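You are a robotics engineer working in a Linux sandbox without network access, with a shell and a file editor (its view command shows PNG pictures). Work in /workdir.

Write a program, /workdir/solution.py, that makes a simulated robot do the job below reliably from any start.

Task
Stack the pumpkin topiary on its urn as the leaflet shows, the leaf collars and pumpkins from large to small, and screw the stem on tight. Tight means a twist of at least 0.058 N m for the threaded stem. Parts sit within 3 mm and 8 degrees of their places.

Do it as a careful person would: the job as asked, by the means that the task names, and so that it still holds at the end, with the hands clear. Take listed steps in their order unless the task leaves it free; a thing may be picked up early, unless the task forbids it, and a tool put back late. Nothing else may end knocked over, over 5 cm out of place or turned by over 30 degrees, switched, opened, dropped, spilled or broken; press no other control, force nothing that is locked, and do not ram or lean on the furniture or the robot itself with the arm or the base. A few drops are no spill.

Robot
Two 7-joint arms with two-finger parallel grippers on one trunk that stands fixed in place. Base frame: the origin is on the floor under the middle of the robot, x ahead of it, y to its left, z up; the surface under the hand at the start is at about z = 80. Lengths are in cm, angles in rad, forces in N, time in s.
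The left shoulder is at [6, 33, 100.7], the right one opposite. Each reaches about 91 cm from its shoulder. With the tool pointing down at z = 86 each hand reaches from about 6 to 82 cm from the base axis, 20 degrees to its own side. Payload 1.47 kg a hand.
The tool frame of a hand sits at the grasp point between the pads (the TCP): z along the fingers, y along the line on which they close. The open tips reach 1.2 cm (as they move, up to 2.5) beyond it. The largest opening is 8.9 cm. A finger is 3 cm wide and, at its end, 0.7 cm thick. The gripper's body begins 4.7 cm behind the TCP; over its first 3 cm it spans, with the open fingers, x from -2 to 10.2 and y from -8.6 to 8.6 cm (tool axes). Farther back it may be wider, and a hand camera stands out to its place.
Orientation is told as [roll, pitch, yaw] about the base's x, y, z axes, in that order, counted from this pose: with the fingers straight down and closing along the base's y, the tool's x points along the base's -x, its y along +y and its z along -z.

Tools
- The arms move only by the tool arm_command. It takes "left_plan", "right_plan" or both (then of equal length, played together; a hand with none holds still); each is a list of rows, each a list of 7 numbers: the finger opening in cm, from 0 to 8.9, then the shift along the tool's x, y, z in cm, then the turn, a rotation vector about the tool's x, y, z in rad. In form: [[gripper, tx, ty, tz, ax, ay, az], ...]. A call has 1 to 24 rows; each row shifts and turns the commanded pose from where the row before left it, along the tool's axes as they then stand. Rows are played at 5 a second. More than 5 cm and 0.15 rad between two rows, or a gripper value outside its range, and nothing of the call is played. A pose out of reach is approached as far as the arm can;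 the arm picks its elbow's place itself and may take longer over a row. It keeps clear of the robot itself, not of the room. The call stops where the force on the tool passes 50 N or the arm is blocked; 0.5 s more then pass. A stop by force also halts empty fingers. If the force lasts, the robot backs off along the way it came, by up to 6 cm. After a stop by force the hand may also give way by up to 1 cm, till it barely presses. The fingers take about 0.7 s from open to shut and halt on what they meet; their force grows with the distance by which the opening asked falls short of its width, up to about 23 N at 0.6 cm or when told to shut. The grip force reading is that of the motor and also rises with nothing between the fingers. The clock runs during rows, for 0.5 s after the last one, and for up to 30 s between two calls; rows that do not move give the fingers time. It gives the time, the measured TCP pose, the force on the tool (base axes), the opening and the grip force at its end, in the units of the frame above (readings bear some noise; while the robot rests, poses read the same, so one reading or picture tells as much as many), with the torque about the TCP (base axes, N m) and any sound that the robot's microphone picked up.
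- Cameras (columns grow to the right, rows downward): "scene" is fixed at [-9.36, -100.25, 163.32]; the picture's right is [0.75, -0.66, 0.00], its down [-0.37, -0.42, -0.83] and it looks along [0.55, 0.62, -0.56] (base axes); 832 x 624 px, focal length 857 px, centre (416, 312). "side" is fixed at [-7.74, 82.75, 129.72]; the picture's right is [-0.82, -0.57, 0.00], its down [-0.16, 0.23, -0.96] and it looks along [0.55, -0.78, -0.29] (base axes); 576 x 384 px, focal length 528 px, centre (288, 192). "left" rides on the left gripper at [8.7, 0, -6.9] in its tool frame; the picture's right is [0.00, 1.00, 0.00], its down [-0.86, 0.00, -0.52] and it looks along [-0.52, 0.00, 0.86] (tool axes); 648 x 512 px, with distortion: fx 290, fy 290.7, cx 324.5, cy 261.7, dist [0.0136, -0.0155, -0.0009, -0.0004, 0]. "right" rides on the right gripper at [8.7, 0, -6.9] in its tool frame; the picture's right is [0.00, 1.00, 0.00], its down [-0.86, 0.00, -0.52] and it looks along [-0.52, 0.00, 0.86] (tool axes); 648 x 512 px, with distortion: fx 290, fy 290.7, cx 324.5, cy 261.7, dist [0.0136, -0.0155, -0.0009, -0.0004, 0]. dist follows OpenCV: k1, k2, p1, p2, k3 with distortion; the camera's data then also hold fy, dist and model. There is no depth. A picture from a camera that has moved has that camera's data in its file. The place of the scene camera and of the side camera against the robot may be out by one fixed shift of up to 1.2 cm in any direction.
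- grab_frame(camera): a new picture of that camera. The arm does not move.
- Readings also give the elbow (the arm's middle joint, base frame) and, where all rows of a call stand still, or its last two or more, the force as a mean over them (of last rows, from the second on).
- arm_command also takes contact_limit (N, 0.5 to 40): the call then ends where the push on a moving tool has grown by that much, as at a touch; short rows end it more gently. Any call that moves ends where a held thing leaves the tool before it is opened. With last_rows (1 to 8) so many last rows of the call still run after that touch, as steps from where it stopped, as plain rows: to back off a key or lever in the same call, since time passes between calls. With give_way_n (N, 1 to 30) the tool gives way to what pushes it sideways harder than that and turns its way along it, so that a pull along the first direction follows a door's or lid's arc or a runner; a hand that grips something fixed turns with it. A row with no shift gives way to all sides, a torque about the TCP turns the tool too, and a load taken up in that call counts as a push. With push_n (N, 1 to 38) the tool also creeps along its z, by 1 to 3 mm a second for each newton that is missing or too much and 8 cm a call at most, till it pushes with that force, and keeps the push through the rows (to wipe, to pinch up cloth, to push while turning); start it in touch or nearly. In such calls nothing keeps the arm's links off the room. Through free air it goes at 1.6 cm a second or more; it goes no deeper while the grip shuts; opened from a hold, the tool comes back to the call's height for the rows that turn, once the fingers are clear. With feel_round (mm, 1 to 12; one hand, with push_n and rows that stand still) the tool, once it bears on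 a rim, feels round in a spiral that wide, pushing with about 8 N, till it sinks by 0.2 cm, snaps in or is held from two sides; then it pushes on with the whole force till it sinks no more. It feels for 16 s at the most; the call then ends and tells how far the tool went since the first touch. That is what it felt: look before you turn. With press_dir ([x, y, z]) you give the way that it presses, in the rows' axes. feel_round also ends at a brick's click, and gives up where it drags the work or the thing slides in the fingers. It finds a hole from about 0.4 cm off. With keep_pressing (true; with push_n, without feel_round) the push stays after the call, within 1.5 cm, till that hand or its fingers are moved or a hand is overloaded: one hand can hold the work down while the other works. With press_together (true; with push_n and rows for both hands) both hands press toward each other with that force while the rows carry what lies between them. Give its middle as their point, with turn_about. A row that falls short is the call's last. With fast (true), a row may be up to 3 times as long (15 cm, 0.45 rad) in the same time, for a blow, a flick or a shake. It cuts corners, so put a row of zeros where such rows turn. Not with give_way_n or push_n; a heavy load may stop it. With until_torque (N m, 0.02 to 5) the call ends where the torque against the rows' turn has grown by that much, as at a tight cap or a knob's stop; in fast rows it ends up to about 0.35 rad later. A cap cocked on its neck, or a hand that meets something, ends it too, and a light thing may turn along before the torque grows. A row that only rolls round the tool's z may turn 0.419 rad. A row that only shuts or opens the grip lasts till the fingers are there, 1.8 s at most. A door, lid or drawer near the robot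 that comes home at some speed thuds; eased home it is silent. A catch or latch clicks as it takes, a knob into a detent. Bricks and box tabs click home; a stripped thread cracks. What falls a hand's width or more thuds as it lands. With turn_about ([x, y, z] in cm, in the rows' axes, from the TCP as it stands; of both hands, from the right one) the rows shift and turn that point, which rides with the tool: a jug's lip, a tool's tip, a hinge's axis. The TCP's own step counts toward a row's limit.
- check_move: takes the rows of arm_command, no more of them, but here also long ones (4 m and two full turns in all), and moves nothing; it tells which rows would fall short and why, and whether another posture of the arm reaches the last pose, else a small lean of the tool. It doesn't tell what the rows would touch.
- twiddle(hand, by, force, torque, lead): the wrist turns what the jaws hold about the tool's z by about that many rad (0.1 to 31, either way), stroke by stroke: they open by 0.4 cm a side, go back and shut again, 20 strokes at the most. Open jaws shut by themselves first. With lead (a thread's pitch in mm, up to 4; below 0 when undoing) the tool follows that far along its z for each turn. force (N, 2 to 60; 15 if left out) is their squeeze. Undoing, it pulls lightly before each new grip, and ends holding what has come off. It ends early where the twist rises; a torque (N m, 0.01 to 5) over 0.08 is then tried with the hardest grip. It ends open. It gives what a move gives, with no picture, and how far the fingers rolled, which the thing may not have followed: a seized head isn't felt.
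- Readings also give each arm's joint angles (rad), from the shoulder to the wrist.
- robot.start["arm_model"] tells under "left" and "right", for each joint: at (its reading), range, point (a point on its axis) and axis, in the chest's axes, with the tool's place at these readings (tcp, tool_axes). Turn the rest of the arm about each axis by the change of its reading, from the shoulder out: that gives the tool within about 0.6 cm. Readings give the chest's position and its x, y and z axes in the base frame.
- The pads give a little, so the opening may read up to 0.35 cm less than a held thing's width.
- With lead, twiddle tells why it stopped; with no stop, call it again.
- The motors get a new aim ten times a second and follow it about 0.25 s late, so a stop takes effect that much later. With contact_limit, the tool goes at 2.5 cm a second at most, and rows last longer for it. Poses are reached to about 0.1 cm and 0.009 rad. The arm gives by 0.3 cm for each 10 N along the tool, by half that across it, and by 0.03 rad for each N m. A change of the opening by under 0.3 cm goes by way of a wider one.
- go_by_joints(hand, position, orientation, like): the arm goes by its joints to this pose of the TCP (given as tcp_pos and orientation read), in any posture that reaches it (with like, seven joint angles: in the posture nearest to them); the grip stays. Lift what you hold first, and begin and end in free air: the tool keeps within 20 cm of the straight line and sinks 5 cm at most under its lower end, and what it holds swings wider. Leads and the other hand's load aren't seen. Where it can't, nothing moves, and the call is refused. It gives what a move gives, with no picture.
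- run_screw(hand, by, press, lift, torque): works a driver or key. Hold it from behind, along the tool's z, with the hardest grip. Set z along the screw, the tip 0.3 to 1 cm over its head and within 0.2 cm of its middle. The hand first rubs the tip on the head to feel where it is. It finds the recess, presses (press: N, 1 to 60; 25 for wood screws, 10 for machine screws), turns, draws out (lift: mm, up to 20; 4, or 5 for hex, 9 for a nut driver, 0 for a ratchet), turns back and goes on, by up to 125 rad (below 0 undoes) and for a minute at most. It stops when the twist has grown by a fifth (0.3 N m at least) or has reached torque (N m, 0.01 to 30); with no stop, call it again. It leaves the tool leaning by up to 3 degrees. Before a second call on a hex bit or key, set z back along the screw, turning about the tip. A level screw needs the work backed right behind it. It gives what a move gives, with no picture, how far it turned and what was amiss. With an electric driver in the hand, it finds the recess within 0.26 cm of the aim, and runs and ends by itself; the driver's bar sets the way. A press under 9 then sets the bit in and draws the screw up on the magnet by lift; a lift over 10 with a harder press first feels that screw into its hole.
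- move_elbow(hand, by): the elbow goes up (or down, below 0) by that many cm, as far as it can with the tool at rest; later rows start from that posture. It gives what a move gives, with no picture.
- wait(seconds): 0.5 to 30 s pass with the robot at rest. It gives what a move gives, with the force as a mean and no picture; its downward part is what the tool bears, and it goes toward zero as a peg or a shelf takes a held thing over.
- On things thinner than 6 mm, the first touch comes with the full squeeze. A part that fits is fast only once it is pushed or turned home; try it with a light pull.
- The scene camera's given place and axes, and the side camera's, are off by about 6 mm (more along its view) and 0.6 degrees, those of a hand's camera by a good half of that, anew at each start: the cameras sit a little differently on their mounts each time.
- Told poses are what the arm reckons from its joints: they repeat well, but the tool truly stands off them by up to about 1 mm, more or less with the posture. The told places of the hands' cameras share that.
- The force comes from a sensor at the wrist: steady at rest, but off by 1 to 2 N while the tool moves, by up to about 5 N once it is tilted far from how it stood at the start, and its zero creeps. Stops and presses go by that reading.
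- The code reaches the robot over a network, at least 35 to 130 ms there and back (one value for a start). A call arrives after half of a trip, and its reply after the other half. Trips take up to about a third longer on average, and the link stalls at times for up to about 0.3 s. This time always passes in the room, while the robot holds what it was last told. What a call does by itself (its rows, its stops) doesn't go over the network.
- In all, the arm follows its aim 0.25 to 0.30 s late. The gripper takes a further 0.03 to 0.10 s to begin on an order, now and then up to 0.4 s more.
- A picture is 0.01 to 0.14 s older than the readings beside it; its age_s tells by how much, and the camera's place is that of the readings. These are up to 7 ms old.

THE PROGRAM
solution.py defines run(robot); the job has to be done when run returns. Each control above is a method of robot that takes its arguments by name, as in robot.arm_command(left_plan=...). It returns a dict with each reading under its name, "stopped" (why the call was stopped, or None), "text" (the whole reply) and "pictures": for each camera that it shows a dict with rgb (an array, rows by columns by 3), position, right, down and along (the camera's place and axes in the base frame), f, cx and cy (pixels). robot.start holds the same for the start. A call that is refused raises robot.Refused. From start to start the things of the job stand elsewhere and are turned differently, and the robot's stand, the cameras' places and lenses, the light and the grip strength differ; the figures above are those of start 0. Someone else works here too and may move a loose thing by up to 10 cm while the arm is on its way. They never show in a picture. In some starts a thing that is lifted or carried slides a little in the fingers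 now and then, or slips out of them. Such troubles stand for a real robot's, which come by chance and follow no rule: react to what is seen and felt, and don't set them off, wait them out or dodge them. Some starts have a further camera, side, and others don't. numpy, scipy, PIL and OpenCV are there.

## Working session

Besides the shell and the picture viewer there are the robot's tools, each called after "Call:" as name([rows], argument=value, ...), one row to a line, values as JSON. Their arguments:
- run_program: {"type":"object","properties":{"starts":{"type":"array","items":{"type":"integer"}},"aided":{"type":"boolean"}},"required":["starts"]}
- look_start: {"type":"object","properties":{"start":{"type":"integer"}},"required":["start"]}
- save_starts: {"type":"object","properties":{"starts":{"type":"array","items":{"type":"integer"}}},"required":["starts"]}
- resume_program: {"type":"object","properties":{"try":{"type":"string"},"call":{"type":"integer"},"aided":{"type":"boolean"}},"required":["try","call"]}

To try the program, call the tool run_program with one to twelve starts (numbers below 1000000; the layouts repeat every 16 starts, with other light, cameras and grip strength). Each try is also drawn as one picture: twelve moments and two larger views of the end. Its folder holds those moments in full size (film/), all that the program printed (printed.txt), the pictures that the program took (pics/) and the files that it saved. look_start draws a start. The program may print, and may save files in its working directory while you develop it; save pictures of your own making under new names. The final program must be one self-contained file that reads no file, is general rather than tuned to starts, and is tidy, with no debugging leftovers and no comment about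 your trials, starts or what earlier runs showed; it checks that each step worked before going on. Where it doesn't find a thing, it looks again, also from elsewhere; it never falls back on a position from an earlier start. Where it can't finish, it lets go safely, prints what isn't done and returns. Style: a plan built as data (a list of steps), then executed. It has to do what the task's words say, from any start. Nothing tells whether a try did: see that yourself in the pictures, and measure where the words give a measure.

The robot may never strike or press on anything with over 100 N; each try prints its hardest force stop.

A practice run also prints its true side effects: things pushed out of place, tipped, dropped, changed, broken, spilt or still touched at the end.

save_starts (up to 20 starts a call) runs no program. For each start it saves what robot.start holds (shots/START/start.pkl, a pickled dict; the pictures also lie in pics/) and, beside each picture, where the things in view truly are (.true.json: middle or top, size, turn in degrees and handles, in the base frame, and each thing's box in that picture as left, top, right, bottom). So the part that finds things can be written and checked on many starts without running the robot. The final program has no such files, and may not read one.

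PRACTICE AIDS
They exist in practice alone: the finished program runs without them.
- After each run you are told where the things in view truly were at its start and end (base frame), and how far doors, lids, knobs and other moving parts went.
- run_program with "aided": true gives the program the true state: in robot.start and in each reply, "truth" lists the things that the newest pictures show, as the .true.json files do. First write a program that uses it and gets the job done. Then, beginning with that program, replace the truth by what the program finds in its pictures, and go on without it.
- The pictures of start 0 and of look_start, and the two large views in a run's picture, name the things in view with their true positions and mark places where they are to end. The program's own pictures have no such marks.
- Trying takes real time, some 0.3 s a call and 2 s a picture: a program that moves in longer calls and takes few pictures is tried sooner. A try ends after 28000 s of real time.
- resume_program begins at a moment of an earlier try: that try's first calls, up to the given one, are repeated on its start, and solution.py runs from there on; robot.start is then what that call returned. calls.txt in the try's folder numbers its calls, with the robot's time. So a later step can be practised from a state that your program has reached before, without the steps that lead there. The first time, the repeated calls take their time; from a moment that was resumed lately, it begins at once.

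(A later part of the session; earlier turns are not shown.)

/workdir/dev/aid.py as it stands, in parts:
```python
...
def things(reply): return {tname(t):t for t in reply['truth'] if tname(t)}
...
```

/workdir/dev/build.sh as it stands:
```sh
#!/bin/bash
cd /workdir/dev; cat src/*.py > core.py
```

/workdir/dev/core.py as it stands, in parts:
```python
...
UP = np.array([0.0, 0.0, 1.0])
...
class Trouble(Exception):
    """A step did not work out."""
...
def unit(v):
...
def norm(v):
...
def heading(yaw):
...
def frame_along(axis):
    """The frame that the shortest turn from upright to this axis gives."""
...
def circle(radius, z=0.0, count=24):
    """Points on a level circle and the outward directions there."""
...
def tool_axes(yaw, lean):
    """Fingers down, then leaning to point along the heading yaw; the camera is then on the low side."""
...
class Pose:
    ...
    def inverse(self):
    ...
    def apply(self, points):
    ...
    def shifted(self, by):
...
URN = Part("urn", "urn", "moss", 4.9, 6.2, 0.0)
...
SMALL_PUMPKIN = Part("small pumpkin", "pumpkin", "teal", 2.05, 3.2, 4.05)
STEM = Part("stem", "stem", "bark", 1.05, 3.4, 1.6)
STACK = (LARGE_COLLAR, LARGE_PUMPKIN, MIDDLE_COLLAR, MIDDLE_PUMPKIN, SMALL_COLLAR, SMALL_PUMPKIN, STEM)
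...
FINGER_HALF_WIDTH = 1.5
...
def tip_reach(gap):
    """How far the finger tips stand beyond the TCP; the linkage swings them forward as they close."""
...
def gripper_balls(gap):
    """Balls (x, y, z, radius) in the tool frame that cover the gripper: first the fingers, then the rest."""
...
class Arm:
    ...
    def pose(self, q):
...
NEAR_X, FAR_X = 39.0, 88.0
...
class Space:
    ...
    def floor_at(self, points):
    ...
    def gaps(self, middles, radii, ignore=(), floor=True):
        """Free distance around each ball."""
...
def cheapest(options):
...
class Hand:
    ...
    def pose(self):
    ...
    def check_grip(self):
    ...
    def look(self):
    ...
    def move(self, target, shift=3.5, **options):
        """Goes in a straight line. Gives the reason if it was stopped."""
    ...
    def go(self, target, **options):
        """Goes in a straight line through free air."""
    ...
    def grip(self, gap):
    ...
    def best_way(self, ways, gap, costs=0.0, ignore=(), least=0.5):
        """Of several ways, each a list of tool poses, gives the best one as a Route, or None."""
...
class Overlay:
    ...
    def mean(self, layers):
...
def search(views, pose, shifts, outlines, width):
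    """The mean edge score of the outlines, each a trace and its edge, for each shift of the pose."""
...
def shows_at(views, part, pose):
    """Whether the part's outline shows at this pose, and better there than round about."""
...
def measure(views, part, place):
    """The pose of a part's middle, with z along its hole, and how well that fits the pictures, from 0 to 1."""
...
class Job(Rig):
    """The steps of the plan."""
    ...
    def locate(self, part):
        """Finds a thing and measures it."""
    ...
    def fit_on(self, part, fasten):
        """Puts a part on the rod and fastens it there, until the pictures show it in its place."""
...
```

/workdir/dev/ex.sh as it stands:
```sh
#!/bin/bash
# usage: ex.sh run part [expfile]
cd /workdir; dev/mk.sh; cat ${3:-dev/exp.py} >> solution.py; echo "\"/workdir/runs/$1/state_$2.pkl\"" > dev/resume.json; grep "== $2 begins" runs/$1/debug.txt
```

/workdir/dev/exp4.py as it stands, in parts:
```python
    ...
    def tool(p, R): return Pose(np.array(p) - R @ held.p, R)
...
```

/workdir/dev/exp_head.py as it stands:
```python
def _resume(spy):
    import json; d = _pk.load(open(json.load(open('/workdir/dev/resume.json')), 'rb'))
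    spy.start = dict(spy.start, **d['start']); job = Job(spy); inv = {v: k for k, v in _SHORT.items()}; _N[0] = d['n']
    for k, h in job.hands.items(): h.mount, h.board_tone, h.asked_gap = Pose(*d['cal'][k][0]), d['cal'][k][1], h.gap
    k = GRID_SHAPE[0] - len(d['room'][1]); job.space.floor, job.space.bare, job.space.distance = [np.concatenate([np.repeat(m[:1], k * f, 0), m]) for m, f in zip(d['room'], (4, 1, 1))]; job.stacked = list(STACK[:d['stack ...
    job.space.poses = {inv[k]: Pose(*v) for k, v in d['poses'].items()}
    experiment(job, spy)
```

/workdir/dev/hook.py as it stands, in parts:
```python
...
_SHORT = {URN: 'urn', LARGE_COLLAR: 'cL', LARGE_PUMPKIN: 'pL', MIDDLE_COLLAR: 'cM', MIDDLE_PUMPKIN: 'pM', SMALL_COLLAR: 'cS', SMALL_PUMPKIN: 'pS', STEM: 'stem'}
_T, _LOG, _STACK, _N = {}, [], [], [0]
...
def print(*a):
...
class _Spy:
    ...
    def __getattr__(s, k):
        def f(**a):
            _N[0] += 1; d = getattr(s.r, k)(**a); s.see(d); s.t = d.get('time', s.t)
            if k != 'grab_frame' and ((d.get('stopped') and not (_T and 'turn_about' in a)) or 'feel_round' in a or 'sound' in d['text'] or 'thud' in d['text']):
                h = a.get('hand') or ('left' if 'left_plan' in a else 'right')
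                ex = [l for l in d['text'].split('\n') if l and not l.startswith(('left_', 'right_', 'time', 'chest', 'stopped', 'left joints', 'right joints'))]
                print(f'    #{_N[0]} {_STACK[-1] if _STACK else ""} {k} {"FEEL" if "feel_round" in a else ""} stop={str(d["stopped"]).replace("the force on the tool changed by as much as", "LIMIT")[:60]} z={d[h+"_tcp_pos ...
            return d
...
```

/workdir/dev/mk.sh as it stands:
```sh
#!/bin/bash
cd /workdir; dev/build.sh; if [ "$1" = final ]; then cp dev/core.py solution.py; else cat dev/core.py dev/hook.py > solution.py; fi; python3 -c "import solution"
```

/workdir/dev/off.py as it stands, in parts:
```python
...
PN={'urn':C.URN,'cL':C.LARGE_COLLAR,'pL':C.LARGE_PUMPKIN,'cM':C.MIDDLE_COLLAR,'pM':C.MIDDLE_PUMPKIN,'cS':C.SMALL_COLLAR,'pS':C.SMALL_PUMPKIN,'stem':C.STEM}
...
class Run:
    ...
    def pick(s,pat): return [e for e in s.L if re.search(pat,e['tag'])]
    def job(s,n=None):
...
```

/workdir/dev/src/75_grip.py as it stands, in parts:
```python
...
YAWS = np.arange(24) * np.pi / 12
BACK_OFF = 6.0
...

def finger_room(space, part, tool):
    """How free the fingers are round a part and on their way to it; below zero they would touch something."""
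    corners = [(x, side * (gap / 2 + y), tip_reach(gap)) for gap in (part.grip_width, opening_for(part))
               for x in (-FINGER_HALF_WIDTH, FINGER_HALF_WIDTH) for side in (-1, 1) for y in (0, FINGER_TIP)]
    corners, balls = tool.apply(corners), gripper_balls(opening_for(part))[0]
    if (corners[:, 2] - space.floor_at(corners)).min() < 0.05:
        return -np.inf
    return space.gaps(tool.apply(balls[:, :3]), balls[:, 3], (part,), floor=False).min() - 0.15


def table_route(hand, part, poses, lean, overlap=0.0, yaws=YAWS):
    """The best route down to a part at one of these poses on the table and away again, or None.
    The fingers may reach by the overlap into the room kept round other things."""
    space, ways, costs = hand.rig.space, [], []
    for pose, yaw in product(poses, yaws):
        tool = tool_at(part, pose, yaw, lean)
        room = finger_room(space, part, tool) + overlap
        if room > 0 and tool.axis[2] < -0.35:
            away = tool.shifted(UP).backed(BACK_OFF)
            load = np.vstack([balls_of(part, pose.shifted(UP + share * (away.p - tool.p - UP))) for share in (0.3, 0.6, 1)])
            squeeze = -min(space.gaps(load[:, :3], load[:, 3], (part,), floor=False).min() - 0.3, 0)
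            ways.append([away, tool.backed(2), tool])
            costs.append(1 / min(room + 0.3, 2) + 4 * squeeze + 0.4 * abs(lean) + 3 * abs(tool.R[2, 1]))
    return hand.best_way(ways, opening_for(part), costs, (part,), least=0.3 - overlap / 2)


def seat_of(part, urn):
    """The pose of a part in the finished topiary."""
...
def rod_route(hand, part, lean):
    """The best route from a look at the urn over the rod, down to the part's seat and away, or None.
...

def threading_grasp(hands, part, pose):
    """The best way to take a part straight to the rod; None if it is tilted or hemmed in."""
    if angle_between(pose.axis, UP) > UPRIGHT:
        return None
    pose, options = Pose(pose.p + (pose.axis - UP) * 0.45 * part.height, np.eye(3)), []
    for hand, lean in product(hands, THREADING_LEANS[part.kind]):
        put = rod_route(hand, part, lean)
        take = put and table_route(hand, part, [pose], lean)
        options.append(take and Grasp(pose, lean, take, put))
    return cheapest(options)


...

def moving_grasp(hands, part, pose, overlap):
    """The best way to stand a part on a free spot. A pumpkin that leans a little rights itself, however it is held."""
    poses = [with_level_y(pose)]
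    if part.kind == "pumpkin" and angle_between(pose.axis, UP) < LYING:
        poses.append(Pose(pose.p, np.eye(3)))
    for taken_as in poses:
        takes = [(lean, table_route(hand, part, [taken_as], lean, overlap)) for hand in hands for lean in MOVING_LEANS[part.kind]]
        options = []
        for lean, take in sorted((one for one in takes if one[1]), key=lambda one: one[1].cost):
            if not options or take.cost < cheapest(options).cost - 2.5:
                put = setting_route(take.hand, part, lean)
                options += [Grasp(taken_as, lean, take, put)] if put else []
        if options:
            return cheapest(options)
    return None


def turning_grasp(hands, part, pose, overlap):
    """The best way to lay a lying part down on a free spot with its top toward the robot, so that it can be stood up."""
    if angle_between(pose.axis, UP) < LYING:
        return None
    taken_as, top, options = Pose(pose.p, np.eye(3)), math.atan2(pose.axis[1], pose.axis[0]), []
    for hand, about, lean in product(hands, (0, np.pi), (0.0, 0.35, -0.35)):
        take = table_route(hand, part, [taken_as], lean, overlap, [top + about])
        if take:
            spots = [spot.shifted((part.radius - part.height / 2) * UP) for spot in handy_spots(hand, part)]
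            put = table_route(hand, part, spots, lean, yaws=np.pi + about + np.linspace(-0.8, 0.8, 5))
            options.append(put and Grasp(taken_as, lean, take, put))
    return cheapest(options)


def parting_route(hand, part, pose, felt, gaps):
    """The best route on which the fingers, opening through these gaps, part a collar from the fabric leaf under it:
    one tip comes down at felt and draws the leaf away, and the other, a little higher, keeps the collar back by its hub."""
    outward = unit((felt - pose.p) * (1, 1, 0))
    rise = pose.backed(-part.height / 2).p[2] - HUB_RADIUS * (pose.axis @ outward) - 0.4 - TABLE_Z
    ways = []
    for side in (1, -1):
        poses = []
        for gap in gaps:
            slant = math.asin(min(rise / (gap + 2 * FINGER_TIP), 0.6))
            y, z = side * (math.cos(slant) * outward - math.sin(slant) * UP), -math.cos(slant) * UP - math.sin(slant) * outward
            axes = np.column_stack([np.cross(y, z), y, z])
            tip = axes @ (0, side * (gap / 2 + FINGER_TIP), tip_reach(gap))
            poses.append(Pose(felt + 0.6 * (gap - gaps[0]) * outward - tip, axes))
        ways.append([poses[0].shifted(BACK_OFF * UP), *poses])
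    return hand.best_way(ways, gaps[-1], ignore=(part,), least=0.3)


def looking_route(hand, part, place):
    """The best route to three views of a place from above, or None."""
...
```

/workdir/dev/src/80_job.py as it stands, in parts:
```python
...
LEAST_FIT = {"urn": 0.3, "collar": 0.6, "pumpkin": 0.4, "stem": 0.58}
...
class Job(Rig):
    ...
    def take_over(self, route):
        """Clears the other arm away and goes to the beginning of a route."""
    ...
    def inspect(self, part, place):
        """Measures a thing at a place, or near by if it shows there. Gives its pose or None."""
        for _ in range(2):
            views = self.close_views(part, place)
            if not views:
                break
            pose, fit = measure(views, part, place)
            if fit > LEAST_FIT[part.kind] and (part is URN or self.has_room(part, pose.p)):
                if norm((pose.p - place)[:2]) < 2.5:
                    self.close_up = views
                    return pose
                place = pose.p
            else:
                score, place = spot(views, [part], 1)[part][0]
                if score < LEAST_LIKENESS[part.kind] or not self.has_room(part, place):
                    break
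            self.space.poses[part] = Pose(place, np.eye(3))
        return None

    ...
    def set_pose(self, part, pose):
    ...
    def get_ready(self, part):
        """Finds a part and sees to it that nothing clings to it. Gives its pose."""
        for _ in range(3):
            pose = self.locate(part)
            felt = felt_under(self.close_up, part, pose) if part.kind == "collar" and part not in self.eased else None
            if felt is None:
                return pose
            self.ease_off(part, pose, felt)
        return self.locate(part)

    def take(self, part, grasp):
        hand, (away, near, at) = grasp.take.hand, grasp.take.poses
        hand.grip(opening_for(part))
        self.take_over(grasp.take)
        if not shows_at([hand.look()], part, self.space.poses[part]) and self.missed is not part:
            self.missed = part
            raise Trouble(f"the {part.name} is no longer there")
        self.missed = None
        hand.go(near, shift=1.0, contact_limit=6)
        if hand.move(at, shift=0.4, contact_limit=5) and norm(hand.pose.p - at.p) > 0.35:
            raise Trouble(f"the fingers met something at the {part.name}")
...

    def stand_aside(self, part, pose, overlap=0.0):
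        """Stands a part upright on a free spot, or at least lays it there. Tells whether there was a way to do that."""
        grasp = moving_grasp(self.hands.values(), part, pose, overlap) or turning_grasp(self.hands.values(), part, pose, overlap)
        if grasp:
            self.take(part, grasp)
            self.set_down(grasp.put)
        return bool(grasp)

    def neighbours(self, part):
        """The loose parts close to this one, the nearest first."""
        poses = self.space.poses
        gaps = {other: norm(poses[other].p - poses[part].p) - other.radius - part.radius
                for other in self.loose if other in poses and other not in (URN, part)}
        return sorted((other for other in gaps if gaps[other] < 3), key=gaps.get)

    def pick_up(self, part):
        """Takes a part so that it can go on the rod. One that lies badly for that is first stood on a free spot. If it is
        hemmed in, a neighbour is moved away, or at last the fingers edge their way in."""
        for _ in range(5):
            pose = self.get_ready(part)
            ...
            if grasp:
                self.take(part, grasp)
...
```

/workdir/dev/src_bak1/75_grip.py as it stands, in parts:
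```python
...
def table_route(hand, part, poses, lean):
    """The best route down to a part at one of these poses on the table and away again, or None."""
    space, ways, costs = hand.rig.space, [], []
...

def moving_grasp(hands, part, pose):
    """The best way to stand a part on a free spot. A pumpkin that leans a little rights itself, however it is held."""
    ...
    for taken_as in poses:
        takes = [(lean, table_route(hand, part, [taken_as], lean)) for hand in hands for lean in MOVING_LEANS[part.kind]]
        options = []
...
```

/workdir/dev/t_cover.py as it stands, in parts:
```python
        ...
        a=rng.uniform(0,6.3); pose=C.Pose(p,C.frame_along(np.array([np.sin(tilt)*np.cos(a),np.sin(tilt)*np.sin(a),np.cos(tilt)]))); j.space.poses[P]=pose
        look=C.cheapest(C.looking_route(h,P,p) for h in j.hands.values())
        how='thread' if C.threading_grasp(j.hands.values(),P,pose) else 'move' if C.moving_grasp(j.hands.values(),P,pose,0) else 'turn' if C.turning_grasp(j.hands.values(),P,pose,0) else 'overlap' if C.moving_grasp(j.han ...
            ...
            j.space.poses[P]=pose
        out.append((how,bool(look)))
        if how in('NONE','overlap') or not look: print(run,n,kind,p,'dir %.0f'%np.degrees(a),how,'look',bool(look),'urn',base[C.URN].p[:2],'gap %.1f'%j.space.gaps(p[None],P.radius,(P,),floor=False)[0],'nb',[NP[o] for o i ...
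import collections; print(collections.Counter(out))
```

```bash
cd /workdir; for s in 200 201 202 203 204 205 206 207; do echo "== $s"; grep -a "screw_on" runs/043_start$s/debug.txt | cut -c1-190; done; for s in 200 206 207; do echo "== $s"; grep -a -B4 -A4 "^Trouble" runs/043_start$s/debug.txt | cut -c1-230; done; grep -a -i "thud\|sound" runs/043_*/debug.txt | cut -c1-300
```

```text
== 200
    #544 screw_on arm_command  stop=stopped in row 6 (right hand): the torque grew by the amount z=105.82 F=[-0.6  0.3  0.7] Tz=-0.04 gap=1.56 []
    #547 screw_on arm_command  stop=stopped in row 5 (right hand): the torque grew by the amount z=105.82 F=[-0.1  0.1  0.3] Tz=-0.04 gap=1.56 []
== 201
    #595 screw_on arm_command  stop=stopped in row 6 (right hand): the torque grew by the amount z=106.16 F=[0.  0.1 0.8] Tz=-0.06 gap=1.55 []
    #598 screw_on arm_command  stop=stopped in row 5 (right hand): the torque grew by the amount z=106.14 F=[-1.7 -0.6  0.7] Tz=-0.08 gap=1.55 []
== 202
    #521 screw_on arm_command  stop=stopped in row 9 (right hand): the torque grew by the amount z=105.80 F=[-0.7  0.3  0.4] Tz=-0.05 gap=1.55 []
    #524 screw_on arm_command  stop=stopped in row 5 (right hand): the torque grew by the amount z=105.80 F=[0.  0.6 0.2] Tz=-0.06 gap=1.55 []
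== 203
    #533 screw_on arm_command  stop=stopped in row 7 (right hand): the torque grew by the amount z=105.72 F=[0.2 0.  0.9] Tz=-0.04 gap=1.57 []
    #536 screw_on arm_command  stop=stopped in row 5 (right hand): the torque grew by the amount z=105.71 F=[ 0.5 -0.1  1.2] Tz=-0.04 gap=1.57 []
== 204
    #555 screw_on arm_command  stop=stopped in row 8 (right hand): the torque grew by the amount z=105.61 F=[-0.6  0.7  0.4] Tz=-0.13 gap=1.57 []
    #558 screw_on arm_command  stop=stopped in row 5 (right hand): the torque grew by the amount z=105.62 F=[-0.7  1.1  0.8] Tz=-0.13 gap=1.57 []
== 205
    #557 screw_on arm_command  stop=stopped in row 6 (left hand): the torque grew by the amount  z=105.72 F=[-0.1  0.1  0.4] Tz=-0.04 gap=1.56 []
    #560 screw_on arm_command  stop=stopped in row 5 (left hand): the torque grew by the amount  z=105.70 F=[-1.3  0.4  0.5] Tz=-0.04 gap=1.56 []
== 206
    #571 screw_on arm_command  stop=stopped in row 7 (right hand): the torque grew by the amount z=105.90 F=[-0.2  0.6 -0.1] Tz=-0.13 gap=1.56 []
    #574 screw_on arm_command  stop=stopped in row 5 (right hand): the torque grew by the amount z=105.89 F=[-0.9 -0.4 -0.3] Tz=-0.11 gap=1.56 []
== 207
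    #574 screw_on arm_command  stop=stopped in row 9 (right hand): the torque grew by the amount z=106.23 F=[-0.6  0.1  0.5] Tz=-0.05 gap=1.56 []
    #577 screw_on arm_command  stop=stopped in row 5 (right hand): the torque grew by the amount z=106.23 F=[-0.3  0.2  1.2] Tz=-0.05 gap=1.56 []
== 200
  threading_grasp right lean 0.66 cost 3.5+3.4 to [ 63.64 -10.94  90.68] 1.2s
    #131 shows take pL True 0.85/0.57 
    #136 carry [ 49.88 -10.68  88.74] [ 49.28 -10.89  91.  ] [ 53.42 -21.16  91.  ] [ 57.32 -17.26 109.38] top 91 dq 0.9 0.1s
    #139 approach_rod go_by_joints  stop=stopped (right hand): the held thing left the tool; the comm z=109.44 F=[-0.2  0.2 -0.6] Tz=-0.04 gap=0.0 []
Trouble with the large pumpkin: the right arm was stopped: stopped (right hand): the held thing left the tool; the commanded pose is now the measured one
  #149 measured pL [ 58.92 -15.41  82.58] tilt 66 fit 0.00 
  #157 measured pL [ 40.17 -31.65  82.31] tilt 2 fit 0.58 
  threading_grasp right lean 0.66 cost 3.3+3.3 to [ 63.64 -10.94  90.68] 1.2s
    #162 shows take pL True 0.76/0.71 
--
== pM begins after call 228
  #240 measured pM [72.8   5.35 82.77] tilt 0 fit 0.68 
  threading_grasp left lean 0.66 cost 2.6+2.0 to [ 63.32 -10.79  96.72] 1.2s
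    #246 shows take pM False 0.47/0.48 
Trouble with the middle pumpkin: the middle pumpkin is no longer there
  #257 measured pM [72.81  5.36 82.73] tilt 0 fit 0.66 
  threading_grasp left lean 0.66 cost 2.6+2.0 to [ 63.32 -10.79  96.72] 1.1s
    #263 shows take pM True 0.49/0.47 
    #268 carry [68.63  5.36 89.61] [68.22  5.42 91.  ] [59.02 -0.11 91.  ] [ 48.85 -10.79  91.  ] [ 54.38 -10.79 109.42] top 91 dq 0.6 0.1s
== 206
  threading_grasp None 0.0s
  moving_grasp right lean -0.35 cost 1.9+1.8 to [ 62.83 -24.17  84.45] 0.8s
    #67 shows take cL True 0.73/0.36 
    #71 take cL arm_command  stop=stopped in row 8 (right hand): the held thing left the tool; z=85.56 F=[ 0.4  0.3 -0.3] Tz=-0.01 gap=0.0 []
Trouble with the large leaf collar: the right arm was stopped: stopped in row 8 (right hand): the held thing left the tool; the commanded pose is now the measured one
  #80 measured cL [ 72.14 -41.53  81.17] tilt 11 fit 1.00 
  threading_grasp None 0.0s
  moving_grasp right lean -0.35 cost 1.9+1.8 to [ 62.76 -30.    84.45] 0.8s
    #83 shows take cL True 0.83/0.38 
== 207
== pL begins after call 97
  #105 measured pL [56.02 22.84 83.18] tilt 1 fit 0.64 
  threading_grasp right lean 0.66 cost 2.5+3.4 to [59.12 -0.02 90.68] 1.3s
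    #111 shows take pL True 0.89/0.52 
Trouble with the large pumpkin: the large pumpkin is not in the fingers
  #127 measured pL [51.98 22.47 83.15] tilt 1 fit 0.57 
  threading_grasp right lean 0.66 cost 2.5+3.4 to [59.12 -0.02 90.68] 1.3s
    #133 shows take pL True 0.87/0.45 
    #138 carry [48.16 21.56 89.77] [47.94 21.3  91.  ] [45.14  3.67 91.  ] [ 50.47   2.24 109.38] top 91 dq 0.5 0.1s
```

View /workdir/runs/043_start204/film.png

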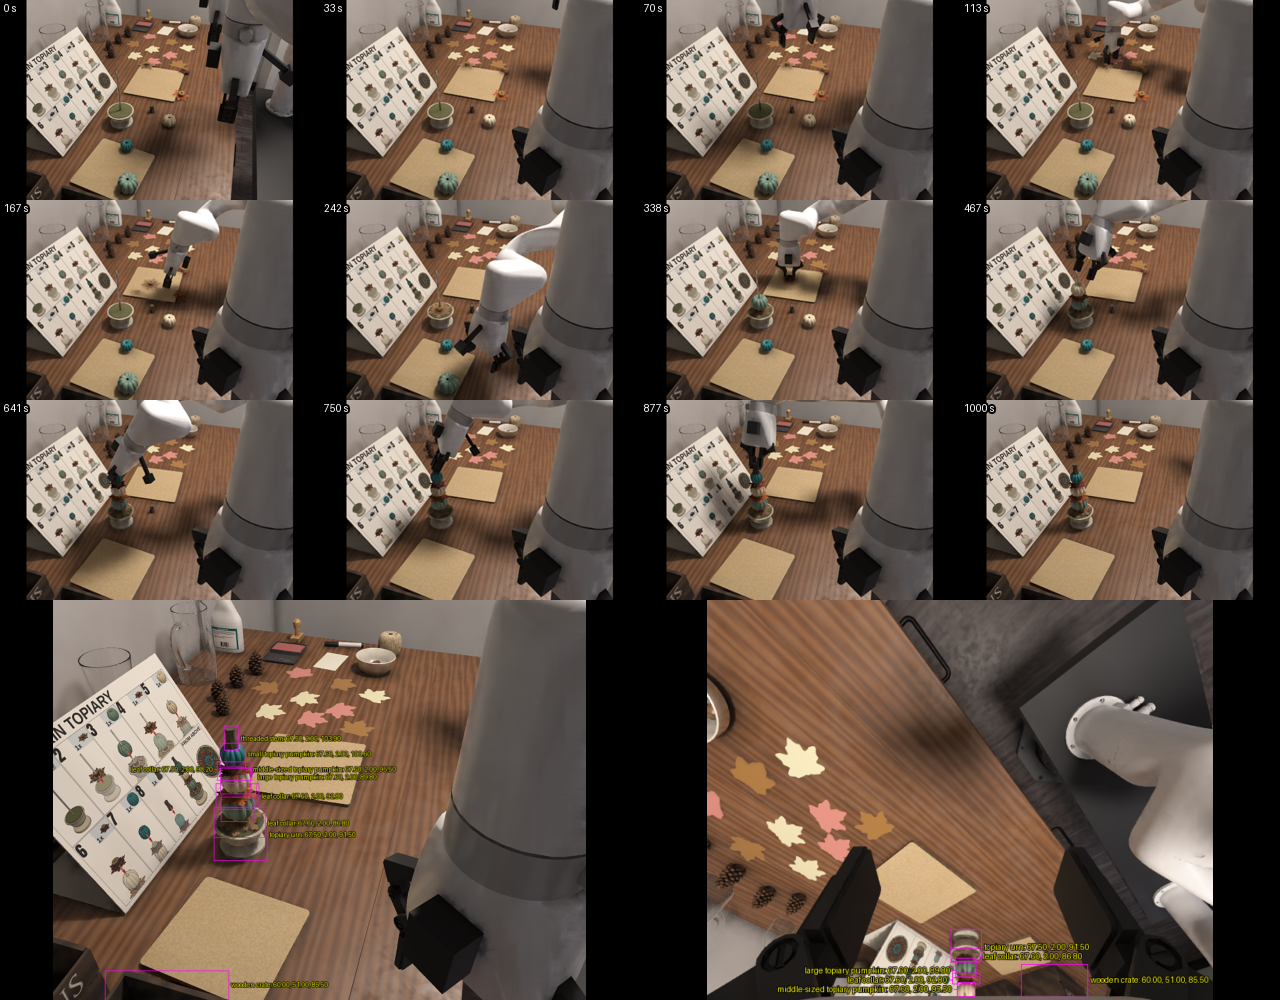

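```bash
cd /workdir && cat > dev/margins.py <<'E'
import re,glob,sys,collections,numpy as np
S=collections.defaultdict(list); M=collections.defaultdict(list)
for f in sorted(glob.glob('runs/*/debug.txt')):
    if int(f[5:8])<int(sys.argv[1]): continue
    for l in open(f,errors='ignore'):
        m=re.search(r'shows (\w+) (\w+) (True|False) ([-\d.]+)/([-\d.]+)',l)
        if m: S[m[1],m[2]].append((round(float(m[4])-max(.35,float(m[5])),2),float(m[4]),f[5:-10].replace('_start',':')))
        m=re.search(r'measured (\w+) .* fit ([\d.]+)',l)
        if m: M[m[1]].append((float(m[2]),f[5:-10].replace('_start',':')))
for k in sorted(S): v=sorted(S[k]); print(k,len(v),'median',v[len(v)//2][0],*v[:5])
for k in M: v=sorted(M[k]); print(k,len(v),'median',v[len(v)//2][0],*v[:7])
E
python3 dev/margins.py 29
```

```text
('approach_rod', 'urn') 148 median 0.2 (0.09, 0.46, '029:59') (0.1, 0.45, '031:61') (0.11, 0.46, '029:54') (0.11, 0.46, '031:61') (0.11, 0.46, '043:201')
('ease_off', 'cL') 6 median 0.31 (0.27, 0.7, '041:77') (0.28, 0.71, '041:93') (0.3, 0.75, '043:205') (0.31, 0.73, '043:204') (0.31, 0.76, '041:54')
('sits', 'cL') 20 median 0.24 (0.19, 0.64, '043:200') (0.19, 0.65, '031:50') (0.2, 0.65, '043:205') (0.21, 0.65, '031:63') (0.21, 0.66, '029:54')
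('sits', 'cM') 20 median 0.34 (0.27, 0.79, '043:200') (0.29, 0.78, '029:59') (0.31, 0.82, '043:202') (0.32, 0.83, '043:207') (0.33, 0.82, '029:60')
('sits', 'cS') 20 median 0.36 (0.28, 0.74, '043:200') (0.31, 0.76, '029:59') (0.31, 0.76, '043:206') (0.32, 0.77, '043:205') (0.34, 0.79, '043:203')
('sits', 'pL') 20 median 0.44 (0.41, 0.85, '043:203') (0.42, 0.84, '031:49') (0.42, 0.85, '031:50') (0.42, 0.87, '043:200') (0.42, 0.88, '031:61')
('sits', 'pM') 20 median 0.35 (0.27, 0.64, '031:63') (0.28, 0.63, '031:61') (0.31, 0.67, '031:49') (0.32, 0.67, '029:56') (0.32, 0.7, '043:200')
('sits', 'pS') 20 median 0.43 (0.35, 0.78, '043:206') (0.39, 0.8, '031:63') (0.39, 0.85, '029:60') (0.4, 0.82, '029:48') (0.4, 0.84, '043:205')
('sits', 'stem') 20 median 0.34 (0.21, 0.63, '043:205') (0.23, 0.63, '031:61') (0.26, 0.61, '031:49') (0.26, 0.61, '031:50') (0.27, 0.68, '043:202')
('take', 'cL') 54 median 0.36 (0.19, 0.72, '043:200') (0.21, 0.65, '029:57') (0.22, 0.65, '030:57') (0.22, 0.67, '029:48') (0.23, 0.67, '030:57')
('take', 'cM') 28 median 0.34 (0.3, 0.81, '031:61') (0.31, 0.79, '029:56') (0.31, 0.79, '043:203') (0.31, 0.8, '043:201') (0.32, 0.79, '029:59')
('take', 'cS') 34 median 0.36 (0.27, 0.8, '043:201') (0.29, 0.75, '043:201') (0.29, 0.83, '043:200') (0.3, 0.86, '029:57') (0.31, 0.79, '031:50')
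('take', 'pL') 34 median 0.39 (-0.2, 0.15, '029:57') (-0.18, 0.17, '030:57') (0.05, 0.76, '043:200') (0.2, 0.78, '043:205') (0.24, 0.79, '043:201')
('take', 'pM') 26 median 0.25 (-0.01, 0.47, '043:200') (0.02, 0.49, '043:200') (0.06, 0.63, '029:57') (0.09, 0.65, '030:57') (0.13, 0.56, '043:207')
('take', 'pS') 26 median 0.45 (0.28, 0.82, '043:205') (0.32, 0.83, '031:61') (0.34, 0.81, '029:56') (0.34, 0.9, '030:57') (0.36, 0.81, '043:206')
('take', 'stem') 31 median 0.28 (0.12, 0.47, '042:42') (0.17, 0.52, '042:42') (0.17, 0.54, '043:203') (0.18, 0.56, '031:50') (0.19, 0.55, '029:59')
urn 160 median 0.6 (0.51, '029:59') (0.51, '043:200') (0.53, '029:59') (0.53, '043:201') (0.54, '043:201') (0.54, '043:201') (0.54, '043:207')
cL 80 median 1.0 (0.08, '040:60') (0.3, '039:60') (0.85, '043:200') (0.86, '029:56') (0.92, '043:200') (0.96, '029:48') (0.96, '043:205')
pL 41 median 0.63 (0.0, '029:57') (0.0, '029:59') (0.0, '030:57') (0.0, '031:50') (0.0, '043:200') (0.11, '043:201') (0.56, '029:60')
cM 34 median 1.0 (0.0, '031:49') (0.0, '031:50') (0.98, '030:57') (0.99, '031:50') (0.99, '043:206') (1.0, '029:48') (1.0, '029:48')
pM 28 median 0.66 (0.0, '030:57') (0.07, '031:53') (0.52, '031:63') (0.53, '031:49') (0.53, '043:207') (0.56, '031:63') (0.63, '029:60')
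cS 37 median 0.99 (0.01, '029:56') (0.83, '031:50') (0.84, '029:56') (0.9, '029:56') (0.9, '043:207') (0.91, '031:63') (0.94, '029:54')
pS 27 median 0.77 (0.0, '031:50') (0.66, '031:50') (0.7, '043:204') (0.71, '029:60') (0.72, '029:48') (0.72, '031:61') (0.73, '031:49')
stem 33 median 0.86 (0.68, '030:57') (0.77, '042:42') (0.78, '029:56') (0.79, '031:50') (0.8, '029:54') (0.8, '042:42') (0.8, '043:200')
```

```bash
cd /workdir && sed -n 134,143p runs/043_start200/calls.txt | cut -c1-260; grep -a -l -i "thud" runs/*/*.txt | head; grep -a -h -i "thud\|crack\|click" runs/*/*.txt | cut -c1-330 | head -8; ls runs/043_start200 runs/043_start200/film | head -30
```

```text
134 239.8 s arm_command
135 242.0 s arm_command
136 243.5 s arm_command
137 244.7 s go_by_joints
138 246.7 s go_by_joints
139 248.7 s go_by_joints
140 250.0 s arm_command
141 252.9 s arm_command
142 254.6 s go_by_joints
143 256.2 s go_by_joints
runs/004_start1/printed.txt
runs/029_start56/debug.txt
runs/029_start59/debug.txt
runs/030_start57/debug.txt
open t 50.0 p [ 51.01 -14.87 101.1 ] F [-0.2  0.  -0.9] M [-0.05 -0.09 -0.02] gap 7.39 gf 0.1 | None | ['heard: thud']
    #257 approach_rod go_by_joints  stop=None z=112.55 F=[ 0.5  0.7 -0.3] Tz=0.03 gap=0.0 ['heard: thud']
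    #137 set_down go_by_joints  stop=stopped (right hand): the held thing left the tool; the comm z=110.97 F=[ 0.1 -0.2 -0.1] Tz=0.0 gap=0.0 ['heard: thud']
    #105  arm_command  stop=None z=112.91 F=[-0.2  0.   0. ] Tz=0.0 gap=3.28 ['heard: thud, thud']
    #180  arm_command  stop=None z=112.75 F=[-0.1 -0.1 -0.2] Tz=0.01 gap=5.64 ['heard: thud']
    #237  arm_command  stop=None z=113.15 F=[-0.1 -0.1  0.2] Tz=0.01 gap=3.25 ['heard: thud']
    #269  arm_command  stop=None z=113.11 F=[0.  0.1 0.2] Tz=0.0 gap=4.73 ['heard: thud']
    #299  arm_command  stop=None z=114.17 F=[0.2 0.  0.2] Tz=0.01 gap=2.31 ['heard: thud']
runs/043_start200:
calls.txt
debug.txt
film
film.png
log.pkl
pics
printed.txt
solution.py
state_cL.pkl
state_cM.pkl
state_cS.pkl
state_pL.pkl
state_pM.pkl
state_pS.pkl
state_stem.pkl

runs/043_start200/film:
00_0s.png
01_36s.png
02_74s.png
03_117s.png
04_170s.png
05_240s.png
06_370s.png
07_513s.png
08_673s.png
09_787s.png
10_921s.png
11_1042s.png
```

```bash
cd /workdir && cp -r dev/src dev/src_bak3 && sed -i "s/'sound' in d\['text'\] or 'thud' in d\['text'\]/'heard' in d['text']/" dev/hook.py && python3 - <<'E'
p='dev/src/75_grip.py'; s=open(p).read()
s=s.replace("def table_route(hand, part, poses, lean, overlap=0.0, yaws=YAWS):","def table_route(hand, part, poses, lean, yaws=YAWS):")
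s=s.replace('''and away again, or None.
    The fingers may reach by the overlap into the room kept round other things."""''','''and away again, or None."""''')
s=s.replace("finger_room(space, part, tool) + overlap","finger_room(space, part, tool)").replace("least=0.3 - overlap / 2","least=0.3")
s=s.replace("def moving_grasp(hands, part, pose, overlap):","def moving_grasp(hands, part, pose):").replace("[taken_as], lean, overlap))","[taken_as], lean))")
s=s.replace("def turning_grasp(hands, part, pose, overlap):","def turning_grasp(hands, part, pose):").replace("lean, overlap, [top + about])","lean, [top + about])").replace("lean, yaws=np.pi","lean, np.pi")
s=s.replace('''def parting_route(''','''def sweeping_route(hand, part, pose):
    """The best route on which the shut fingers push a part along the table to where there is more room, or None."""
    space, fingers, ways, costs = hand.rig.space, gripper_balls(0)[0], [], []
    reach = max(part.radius, part.height / 2)
    for forward in circle(1, count=12)[1]:
        track = pose.p + np.linspace(-reach - 2, 5 - reach, 4)[:, None] * forward
        track[:, 2] = space.floor_at(track[:, None] + circle(2)[0]).max() + 0.2
        ahead = pose.p + np.outer((2, 4, 6), forward)
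        room = space.gaps(ahead, reach, (part,), floor=False)
        steps = space.floor_at(ahead[:, None] + circle(reach + 1)[0]) > space.floor_at(pose.p)
        for yaw, lean in product(YAWS[::3], (0.0, 0.4, 0.8)):
            axes = tool_axes(yaw, lean)
            tools = [Pose(tip - axes @ (0, 0, tip_reach(0)) + FINGER_HALF_WIDTH * math.sin(lean) * UP, axes) for tip in track]
            middles = np.array([tool.apply(fingers[:, :3]) for tool in tools])
            if min(space.gaps(middles[0], fingers[:, 3], floor=False).min(),
                   space.gaps(middles, fingers[:, 3], (part,), floor=False).min()) > 0.1:
                ways.append([tools[0].shifted(BACK_OFF * UP), tools[0], tools[-1], tools[-1].shifted(BACK_OFF * UP)])
                costs.append(lean - np.minimum(room, 10).mean() + 8 * steps.mean() + forward[0])
    return hand.best_way(ways, 0, costs, (part,))


def parting_route(''')
open(p,'w').write(s)
p='dev/src/80_job.py'; s=open(p).read()
s=s.replace("def stand_aside(self, part, pose, overlap=0.0):","def stand_aside(self, part, pose):").replace("part, pose, overlap)","part, pose)")
s=s.replace("or any(self.stand_aside(part, pose) for overlap in (0.4, 0.8, 1.4))):","or self.sweep(part, pose)):")
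s=s.replace("a neighbour is moved away, or at last the fingers edge their way in.","a neighbour is moved away, or else it is pushed into the open.")
s=s.replace('''    def neighbours(self, part):''','''    def sweep(self, part, pose):
        """Pushes a part a little way into the open. Tells whether there was a way to do that."""
        route = cheapest(sweeping_route(hand, part, pose) for hand in self.free_hands)
        if route:
            hand, (_, behind, ahead, _) = route.hand, route.poses
            hand.grip(0)
            self.take_over(route)
            if not hand.move(behind, shift=0.5, contact_limit=3):
                hand.move(ahead, shift=0.4, contact_limit=4)
                self.space.poses[part] = pose.shifted(0.7 * (hand.pose.p - behind.p))
            hand.go(hand.pose.shifted(BACK_OFF * UP))
        return bool(route)

    def neighbours(self, part):''')
open(p,'w').write(s)
p='dev/t_cover.py'; s=open(p).read()
a=s.index("        look=C.cheapest"); b=s.index("        out.append")
s=s[:a]+"""        look=C.cheapest(C.looking_route(h,P,p) for h in j.hands.values()); H=j.hands.values(); how=''; q=pose
        for k in range(4):
            j.space.poses[P]=q
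            if C.threading_grasp(H,P,q): how+='thread'; break
            if C.moving_grasp(H,P,q): how+='move'; break
            g=C.turning_grasp(H,P,q)
            if g: how+='turn,'; q=g.put.poses[2]@g.take.poses[2].inverse()@q; continue
            t0=time.time(); w=C.cheapest(C.sweeping_route(h,P,q) for h in H)
            if not w: how+='NONE'; break
            q=q.shifted(5*C.unit(w.poses[2].p-w.poses[1].p)); how+='sweep,'; print('   sweep to',q.p,w.hand.name,'tool z',w.poses[1].axis,'%.1fs'%(time.time()-t0))
        j.space.poses[P]=pose
"""+s[b:]
s=s.replace("if how in('NONE','overlap') or not look","if 'NONE' in how or 'sweep' in how or not look")
open(p,'w').write(s)
E
grep -n overlap dev/src/*.py; dev/build.sh; (OMP_NUM_THREADS=1 python3 dev/t_cover.py 1 25 029_start48 031_start49 031_start50 031_start51 017_start4 031_start53 029_start54 018_start39 > /tmp/c1.txt 2>&1 &) ; OMP_NUM_THREADS=1 timeout 560 python3 dev/t_cover.py 2 25 029_start56 029_start57 018_start42 029_start59 029_start60 031_start61 018_start46 031_start63 > /tmp/c2.txt 2>&1; sleep 15; cat /tmp/c1.txt /tmp/c2.txt
```

```text
   sweep to [47.84 10.53 81.95] left tool z [ 0.  0. -1.] 4.5s
031_start50 pS lie [52.84 10.53 81.95] dir 96 sweep,move look True urn [ 54.75 -14.75] gap 7.5 nb []
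   sweep to [41.12 19.64 82.8 ] left tool z [ 0.    0.39 -0.92] 3.2s
031_start53 pL lie [46.12 19.64 82.8 ] dir 354 sweep,move look True urn [ 48.5 -12.5] gap 0.4 nb []
   sweep to [62.85 17.39 82.38] left tool z [ 0.28  0.28 -0.92] 2.5s
   sweep to [57.85 17.39 82.38] left tool z [ 0.    0.39 -0.92] 2.2s
   sweep to [53.52 14.89 82.38] left tool z [ 0.    0.39 -0.92] 2.8s
029_start54 pM lie [67.18 14.89 82.38] dir 141 sweep,sweep,sweep,turn, look True urn [ 65.5 -14. ] gap 3.4 nb []
018_start39 stem lie [75.99 -0.08 80.9 ] dir 155 NONE look False urn [66.5 -2.5] gap 4.6 nb []
Counter({('thread', True): 102, ('move', True): 91, ('turn,move', True): 3, ('sweep,move', True): 2, ('sweep,sweep,sweep,turn,', True): 1, ('NONE', False): 1})
   sweep to [62.74  1.51 81.95] left tool z [-0.   -0.39 -0.92] 2.9s
029_start56 pS lie [67.07 -0.99 81.95] dir 5 sweep,move look True urn [ 63.75 -10.75] gap 3.7 nb []
029_start57 stem lie [ 65.86 -20.85  80.9 ] dir 332 NONE look True urn [ 60.   -21.75] gap 0.8 nb []
   sweep to [ 71.65 -25.57  80.9 ] right tool z [-0.   -0.39 -0.92] 1.9s
029_start57 stem lie [ 69.15 -21.24  80.9 ] dir 4 sweep,NONE look True urn [ 60.   -21.75] gap 3.3 nb []
   sweep to [ 41.22 -50.09  80.9 ] right tool z [ 0.  0. -1.] 3.8s
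018_start42 stem lie [ 46.22 -50.09  80.9 ] dir 27 sweep,move look True urn [ 58.   -16.75] gap 25.7 nb []
   sweep to [50.61 -3.42 81.6 ] left tool z [ 0.  0. -1.] 5.1s
018_start42 pS up [55.61 -3.42 81.6 ] dir 284 sweep,thread look True urn [ 58.   -16.75] gap 6.9 nb []
   sweep to [51.88 -9.   80.9 ] right tool z [ 0.  0. -1.] 5.5s
029_start60 stem lie [ 54.38 -13.33  80.9 ] dir 29 sweep,turn,move look True urn [67.25  1.75] gap 14.2 nb []
   sweep to [71.91 -8.14 82.05] left tool z [-0.   -0.39 -0.92] 1.2s
018_start46 pS tilt [69.41 -3.81 82.05] dir 285 sweep,NONE look True urn [62.5  -7.75] gap 1.5 nb []
Counter({('thread', True): 96, ('move', True): 87, ('turn,move', True): 10, ('sweep,move', True): 2, ('sweep,NONE', True): 2, ('NONE', True): 1, ('sweep,thread', True): 1, ('sweep,turn,move', True): 1})
```

```bash
cd /workdir && sed -i 's/8 \* steps.mean() + forward\[0\])/8 * steps.mean() + 3 * forward[0])/' dev/src/75_grip.py && dev/build.sh && cat > dev/t_case.py <<'E'
import sys,time; sys.path.insert(0,'/workdir/dev')
from off import *
for run,n,p,tilt,a in (('029_start57','stem',[65.86,-20.85,80.9],1.62,332),('029_start57','stem',[69.15,-21.24,80.9],1.62,4),('018_start46','pS',[69.41,-3.81,82.05],.4,285),('018_start39','stem',[75.99,-0.08,80.9],1.62,155),('029_start54','pM',[67.18,14.89,82.38],1.1,141)):
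    j=Run(run).job(); P=PN[n]; u=j.space.poses[C.URN]=C.Pose(np.array([*j.space.poses[C.URN].p[:2],86.]),np.eye(3)); a=np.radians(a)
    for o in C.STACK[:C.STACK.index(P)]: j.space.poses[o]=C.seat_of(o,u)
    q=C.Pose(np.array(p),C.frame_along(np.array([np.sin(tilt)*np.cos(a),np.sin(tilt)*np.sin(a),np.cos(tilt)]))); H=j.hands.values(); how=''
    for k in range(5):
        j.space.poses[P]=q
        if C.threading_grasp(H,P,q): how+='thread'; break
        if C.moving_grasp(H,P,q): how+='move'; break
        g=C.turning_grasp(H,P,q)
        if g: how+='turn,'; q=g.put.poses[2]@g.take.poses[2].inverse()@q; continue
        w=C.cheapest(C.sweeping_route(h,P,q) for h in H)
        if not w: how+='NONE'; break
        q=q.shifted(5*C.unit(w.poses[2].p-w.poses[1].p)); how+=f'sweep{q.p[:2]},'
    print(run,n,u.p,how,'free to x',[20+int(np.argmax(j.space.distance[45:,int(p[1]+78),k]<0))+45 for k in (1,10,20)])
E
python3 dev/t_case.py; cat dev/exp_head.py > dev/exp_sweep.py && cat >> dev/exp_sweep.py <<'E'
def experiment(job, spy):
    for part in (STEM, SMALL_PUMPKIN):
        for k in range(3):
            pose = job.locate(part); n = _SHORT[part]; a = np.array(_T[n]['centre'])
            r = job.sweep(part, pose); want = job.space.poses[part].p; spy.grab_frame(camera='scene'); job.locate(part)
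            print('sim time', n, r, a, 'want', want, 'now', _T[n]['centre'], _T[n]['tilt'])
E
dev/ex.sh 018_start42 pS dev/exp_sweep.py
```

```text
029_start57 stem [ 60.   -21.75  86.  ] NONE free to x [74, 79, 84]
029_start57 stem [ 60.   -21.75  86.  ] sweep[ 71.65 -25.57],NONE free to x [74, 79, 84]
018_start46 pS [62.5  -7.75 86.  ] sweep[71.91 -8.14],NONE free to x [74, 79, 84]
018_start39 stem [66.5 -2.5 86. ] NONE free to x [83, 88, 89]
029_start54 pM [ 65.5 -14.   86. ] sweep[62.85 17.39],sweep[57.85 17.39],sweep[52.85 17.39],sweep[48.52 14.89],move free to x [89, 89, 89]
== pS begins after call 287
```

Call:
resume_program(try="runs/018_start42", call=287, aided=true)

```text
start 42: the program ran to its end; ended at 771 s after 124 calls; force stops 0; side effects: none; picture: runs/044_start42/film.png
truly, at the start (base frame, cm): topiary urn middle [58.2, -16.8, 91.5], turned 64.0 degrees; leaf collar middle [65.3, -51.4, 81.7], turned 101.0 degrees; large topiary pumpkin middle [54.4, 14.1, 83.1], turned -152.0 degrees; leaf collar middle [44.8, -31.9, 81.4], turned -7.0 degrees; middle-sized topiary pumpkin middle [60.3, -2.4, 82.8], turned -107.0 degrees; leaf collar middle [44.8, -22.3, 80.8], turned 164.0 degrees; small topiary pumpkin middle [45.4, -4.3, 81.6], turned -132.0 degrees; threaded stem middle [47.6, -55.8, 80.9], turned 167.0 degrees; mini pumpkin middle [51.7, 28.0, 83.6], turned 118.0 degrees; mini pumpkin middle [58.0, 29.5, 83.6], turned -5.0 degrees; topiary pumpkin board middle [60.7, 6.5, 80.4], turned -91.0 degrees; tall foam gourd middle [57.0, 36.7, 87.5], turned -76.0 degrees; wooden crate middle [55.0, 36.0, 85.5], turned 0.0 degrees
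truly, at the end (base frame, cm): topiary urn middle [58.2, -16.8, 91.5], turned 64.0 degrees; leaf collar middle [58.3, -16.8, 86.8], turned 131.0 degrees; large topiary pumpkin middle [58.1, -16.7, 89.8], turned 148.0 degrees; leaf collar middle [58.2, -16.9, 92.8], turned 176.0 degrees; middle-sized topiary pumpkin middle [58.2, -16.8, 95.5], turned -91.0 degrees; leaf collar middle [58.2, -16.8, 98.2], turned 180.0 degrees; small topiary pumpkin middle [26.0, -4.3, 81.6], turned -136.0 degrees; threaded stem middle [32.2, -59.1, 80.9], turned -170.0 degrees; middle bench drawer middle [40.7, -19.0, 66.9], slid to 0.0 (shut 0.0, open 36.0); topiary collar board middle [57.7, -40.8, 80.4], turned -88.0 degrees; fabric maple leaf middle [51.5, -61.3, 80.0], its own corners [[55.6, -59.9, 80.0], [47.8, -58.9, 80.0], [46.9, -63.3, 80.0], [55.4, -64.4, 80.0]], 100% lying open
truly, parts that move: lantern door turns from 0 (shut) to 120 (open) degrees: 0 at the start, 0 to 0 on the way, 0 at the end; middle bench drawer slides from 0 (shut) to 360 (open) mm: 0 at the start, 0 to 0 on the way, 0 at the end; right bench drawer slides from 0 (shut) to 360 (open) mm: 0 at the start, 0 to 0 on the way, 0 at the end
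sim time stem True [ 47.6 -55.8  80.9] want [ 42.7  -55.84  80.88] now [42.1, -55.8, 80.9] 95
sim time stem True [ 42.1 -55.8  80.9] want [ 37.16 -55.82  80.98] now [36.6, -57.4, 80.9] 95
sim time stem True [ 36.6 -57.4  80.9] want [ 31.73 -57.4   81.03] now [32.2, -59.1, 80.9] 95
sim time pS True [45.4 -4.3 81.6] want [40.47 -4.3  81.64] now [38.9, -4.2, 81.6] 0
sim time pS True [38.9 -4.2 81.6] want [34.03 -4.12 81.55] now [32.4, -4.2, 81.6] 0
sim time pS True [32.4 -4.2 81.6] want [27.55 -4.17 81.54] now [26.0, -4.3, 81.6] 0
sim time 771.1 calls 411 pics 36 cpu 57
```

```bash
cd /workdir && python3 - <<'E'
p='dev/src/75_grip.py'; s=open(p).read()
s=s.replace('''        ahead = pose.p + np.outer((2, 4, 6), forward)
''','''        ahead = pose.p + np.outer((2, 4, 6), forward)
        if ahead[-1, 0] < min(NEAR_X, pose.p[0] - 1):
            continue
''')
open(p,'w').write(s)
p='dev/src/80_job.py'; s=open(p).read()
s=s.replace("pose.shifted(0.7 * (hand.pose.p - behind.p))","pose.shifted(0.8 * (hand.pose.p - behind.p))")
s=s.replace('''        for _ in range(2):
            route = rod_route(hand, hand.part, lean)
            if route is None:
                raise Trouble(f"the {hand.name} arm can't bring the {hand.part.name} to the rod")
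            self.take_over(route)
            hand.check_grip()
            if shows_at([hand.look()], URN, self.space.poses[URN]):
                return route.poses[1].R
            self.locate(URN)
        raise Trouble("the urn does not show where it was measured")
''','''        for _ in range(3):
            urn, route = self.space.poses[URN], rod_route(hand, hand.part, lean)
            if route is None:
                raise Trouble(f"the {hand.name} arm can't bring the {hand.part.name} to the rod")
            self.take_over(route)
            hand.check_grip()
            view = hand.look()
            if shows_at([view], URN, urn):
                return route.poses[1].R
            seen, fit = measure([view], URN, urn.p)
            if fit <= LEAST_FIT["urn"]:
                self.locate(URN)
            elif norm(seen.p - urn.p) > 0.3:
                self.set_pose(URN, seen)
            else:
                return route.poses[1].R
        raise Trouble("the urn does not show where it was measured")
''')
open(p,'w').write(s)
E
dev/build.sh; cat > dev/t_urn1.py <<'E'
import sys,os; sys.path.insert(0,'/workdir/dev')
from off import *
rng=np.random.default_rng(0)
for run in ('029_start59','031_start61','029_start54','031_start49','029_start60'):
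    r=Run(run); row=[]
    for e in r.pick('approach_rod')[:7]:
        v=r.view(e); t=np.array([*e['T']['urn']['centre'][:2],86]); a=rng.uniform(0,6.3)
        pose,fit=C.measure([v],C.URN,t+8*C.heading(a)); row.append('%s %.2f/%.2f'%(e['part'],C.norm(pose.p-t),fit))
    print(run,*row,sep=' | ')
E
python3 dev/t_urn1.py
```

```text
029_start59 | cL 0.21/0.95 | pL 0.21/0.71 | cM 0.21/0.62 | pM 0.18/0.60 | cS 0.22/0.63 | pS 0.24/0.55 | stem 0.24/0.60
031_start61 | cL 0.03/0.99 | pL 0.02/0.76 | cM 0.09/0.63 | pM 0.14/0.65 | cS 0.07/0.57 | pS 0.09/0.54 | stem 0.05/0.60
029_start54 | cL 0.14/0.89 | pL 0.15/0.69 | cM 0.20/0.58 | pM 0.15/0.65 | cS 0.16/0.59 | pS 0.16/0.55 | stem 0.12/0.59
031_start49 | cL 0.04/0.99 | pL 0.02/0.78 | cM 0.04/0.63 | pM 0.09/0.61 | cS 0.02/0.62 | pS 0.09/0.62 | stem 0.02/0.57
029_start60 | cL 0.12/0.92 | pL 0.15/0.72 | cM 0.03/0.63 | pM 0.09/0.58 | cS 0.11/0.65 | pS 0.09/0.67 | stem 0.10/0.64
```

```bash
cd /workdir && cat dev/exp_head.py > dev/exp_urn.py && cat >> dev/exp_urn.py <<'E'
def experiment(job, spy):
    job.set_pose(URN, job.space.poses[URN].shifted(np.array([5.0, 7.0, 0])))
    job.fit_on(SMALL_PUMPKIN, Job.slide_down); print('sim time', job.space.poses[URN].p, _T['urn']['centre'])
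E
dev/ex.sh 018_start42 pS dev/exp_urn.py
```

```text
== pS begins after call 287
```

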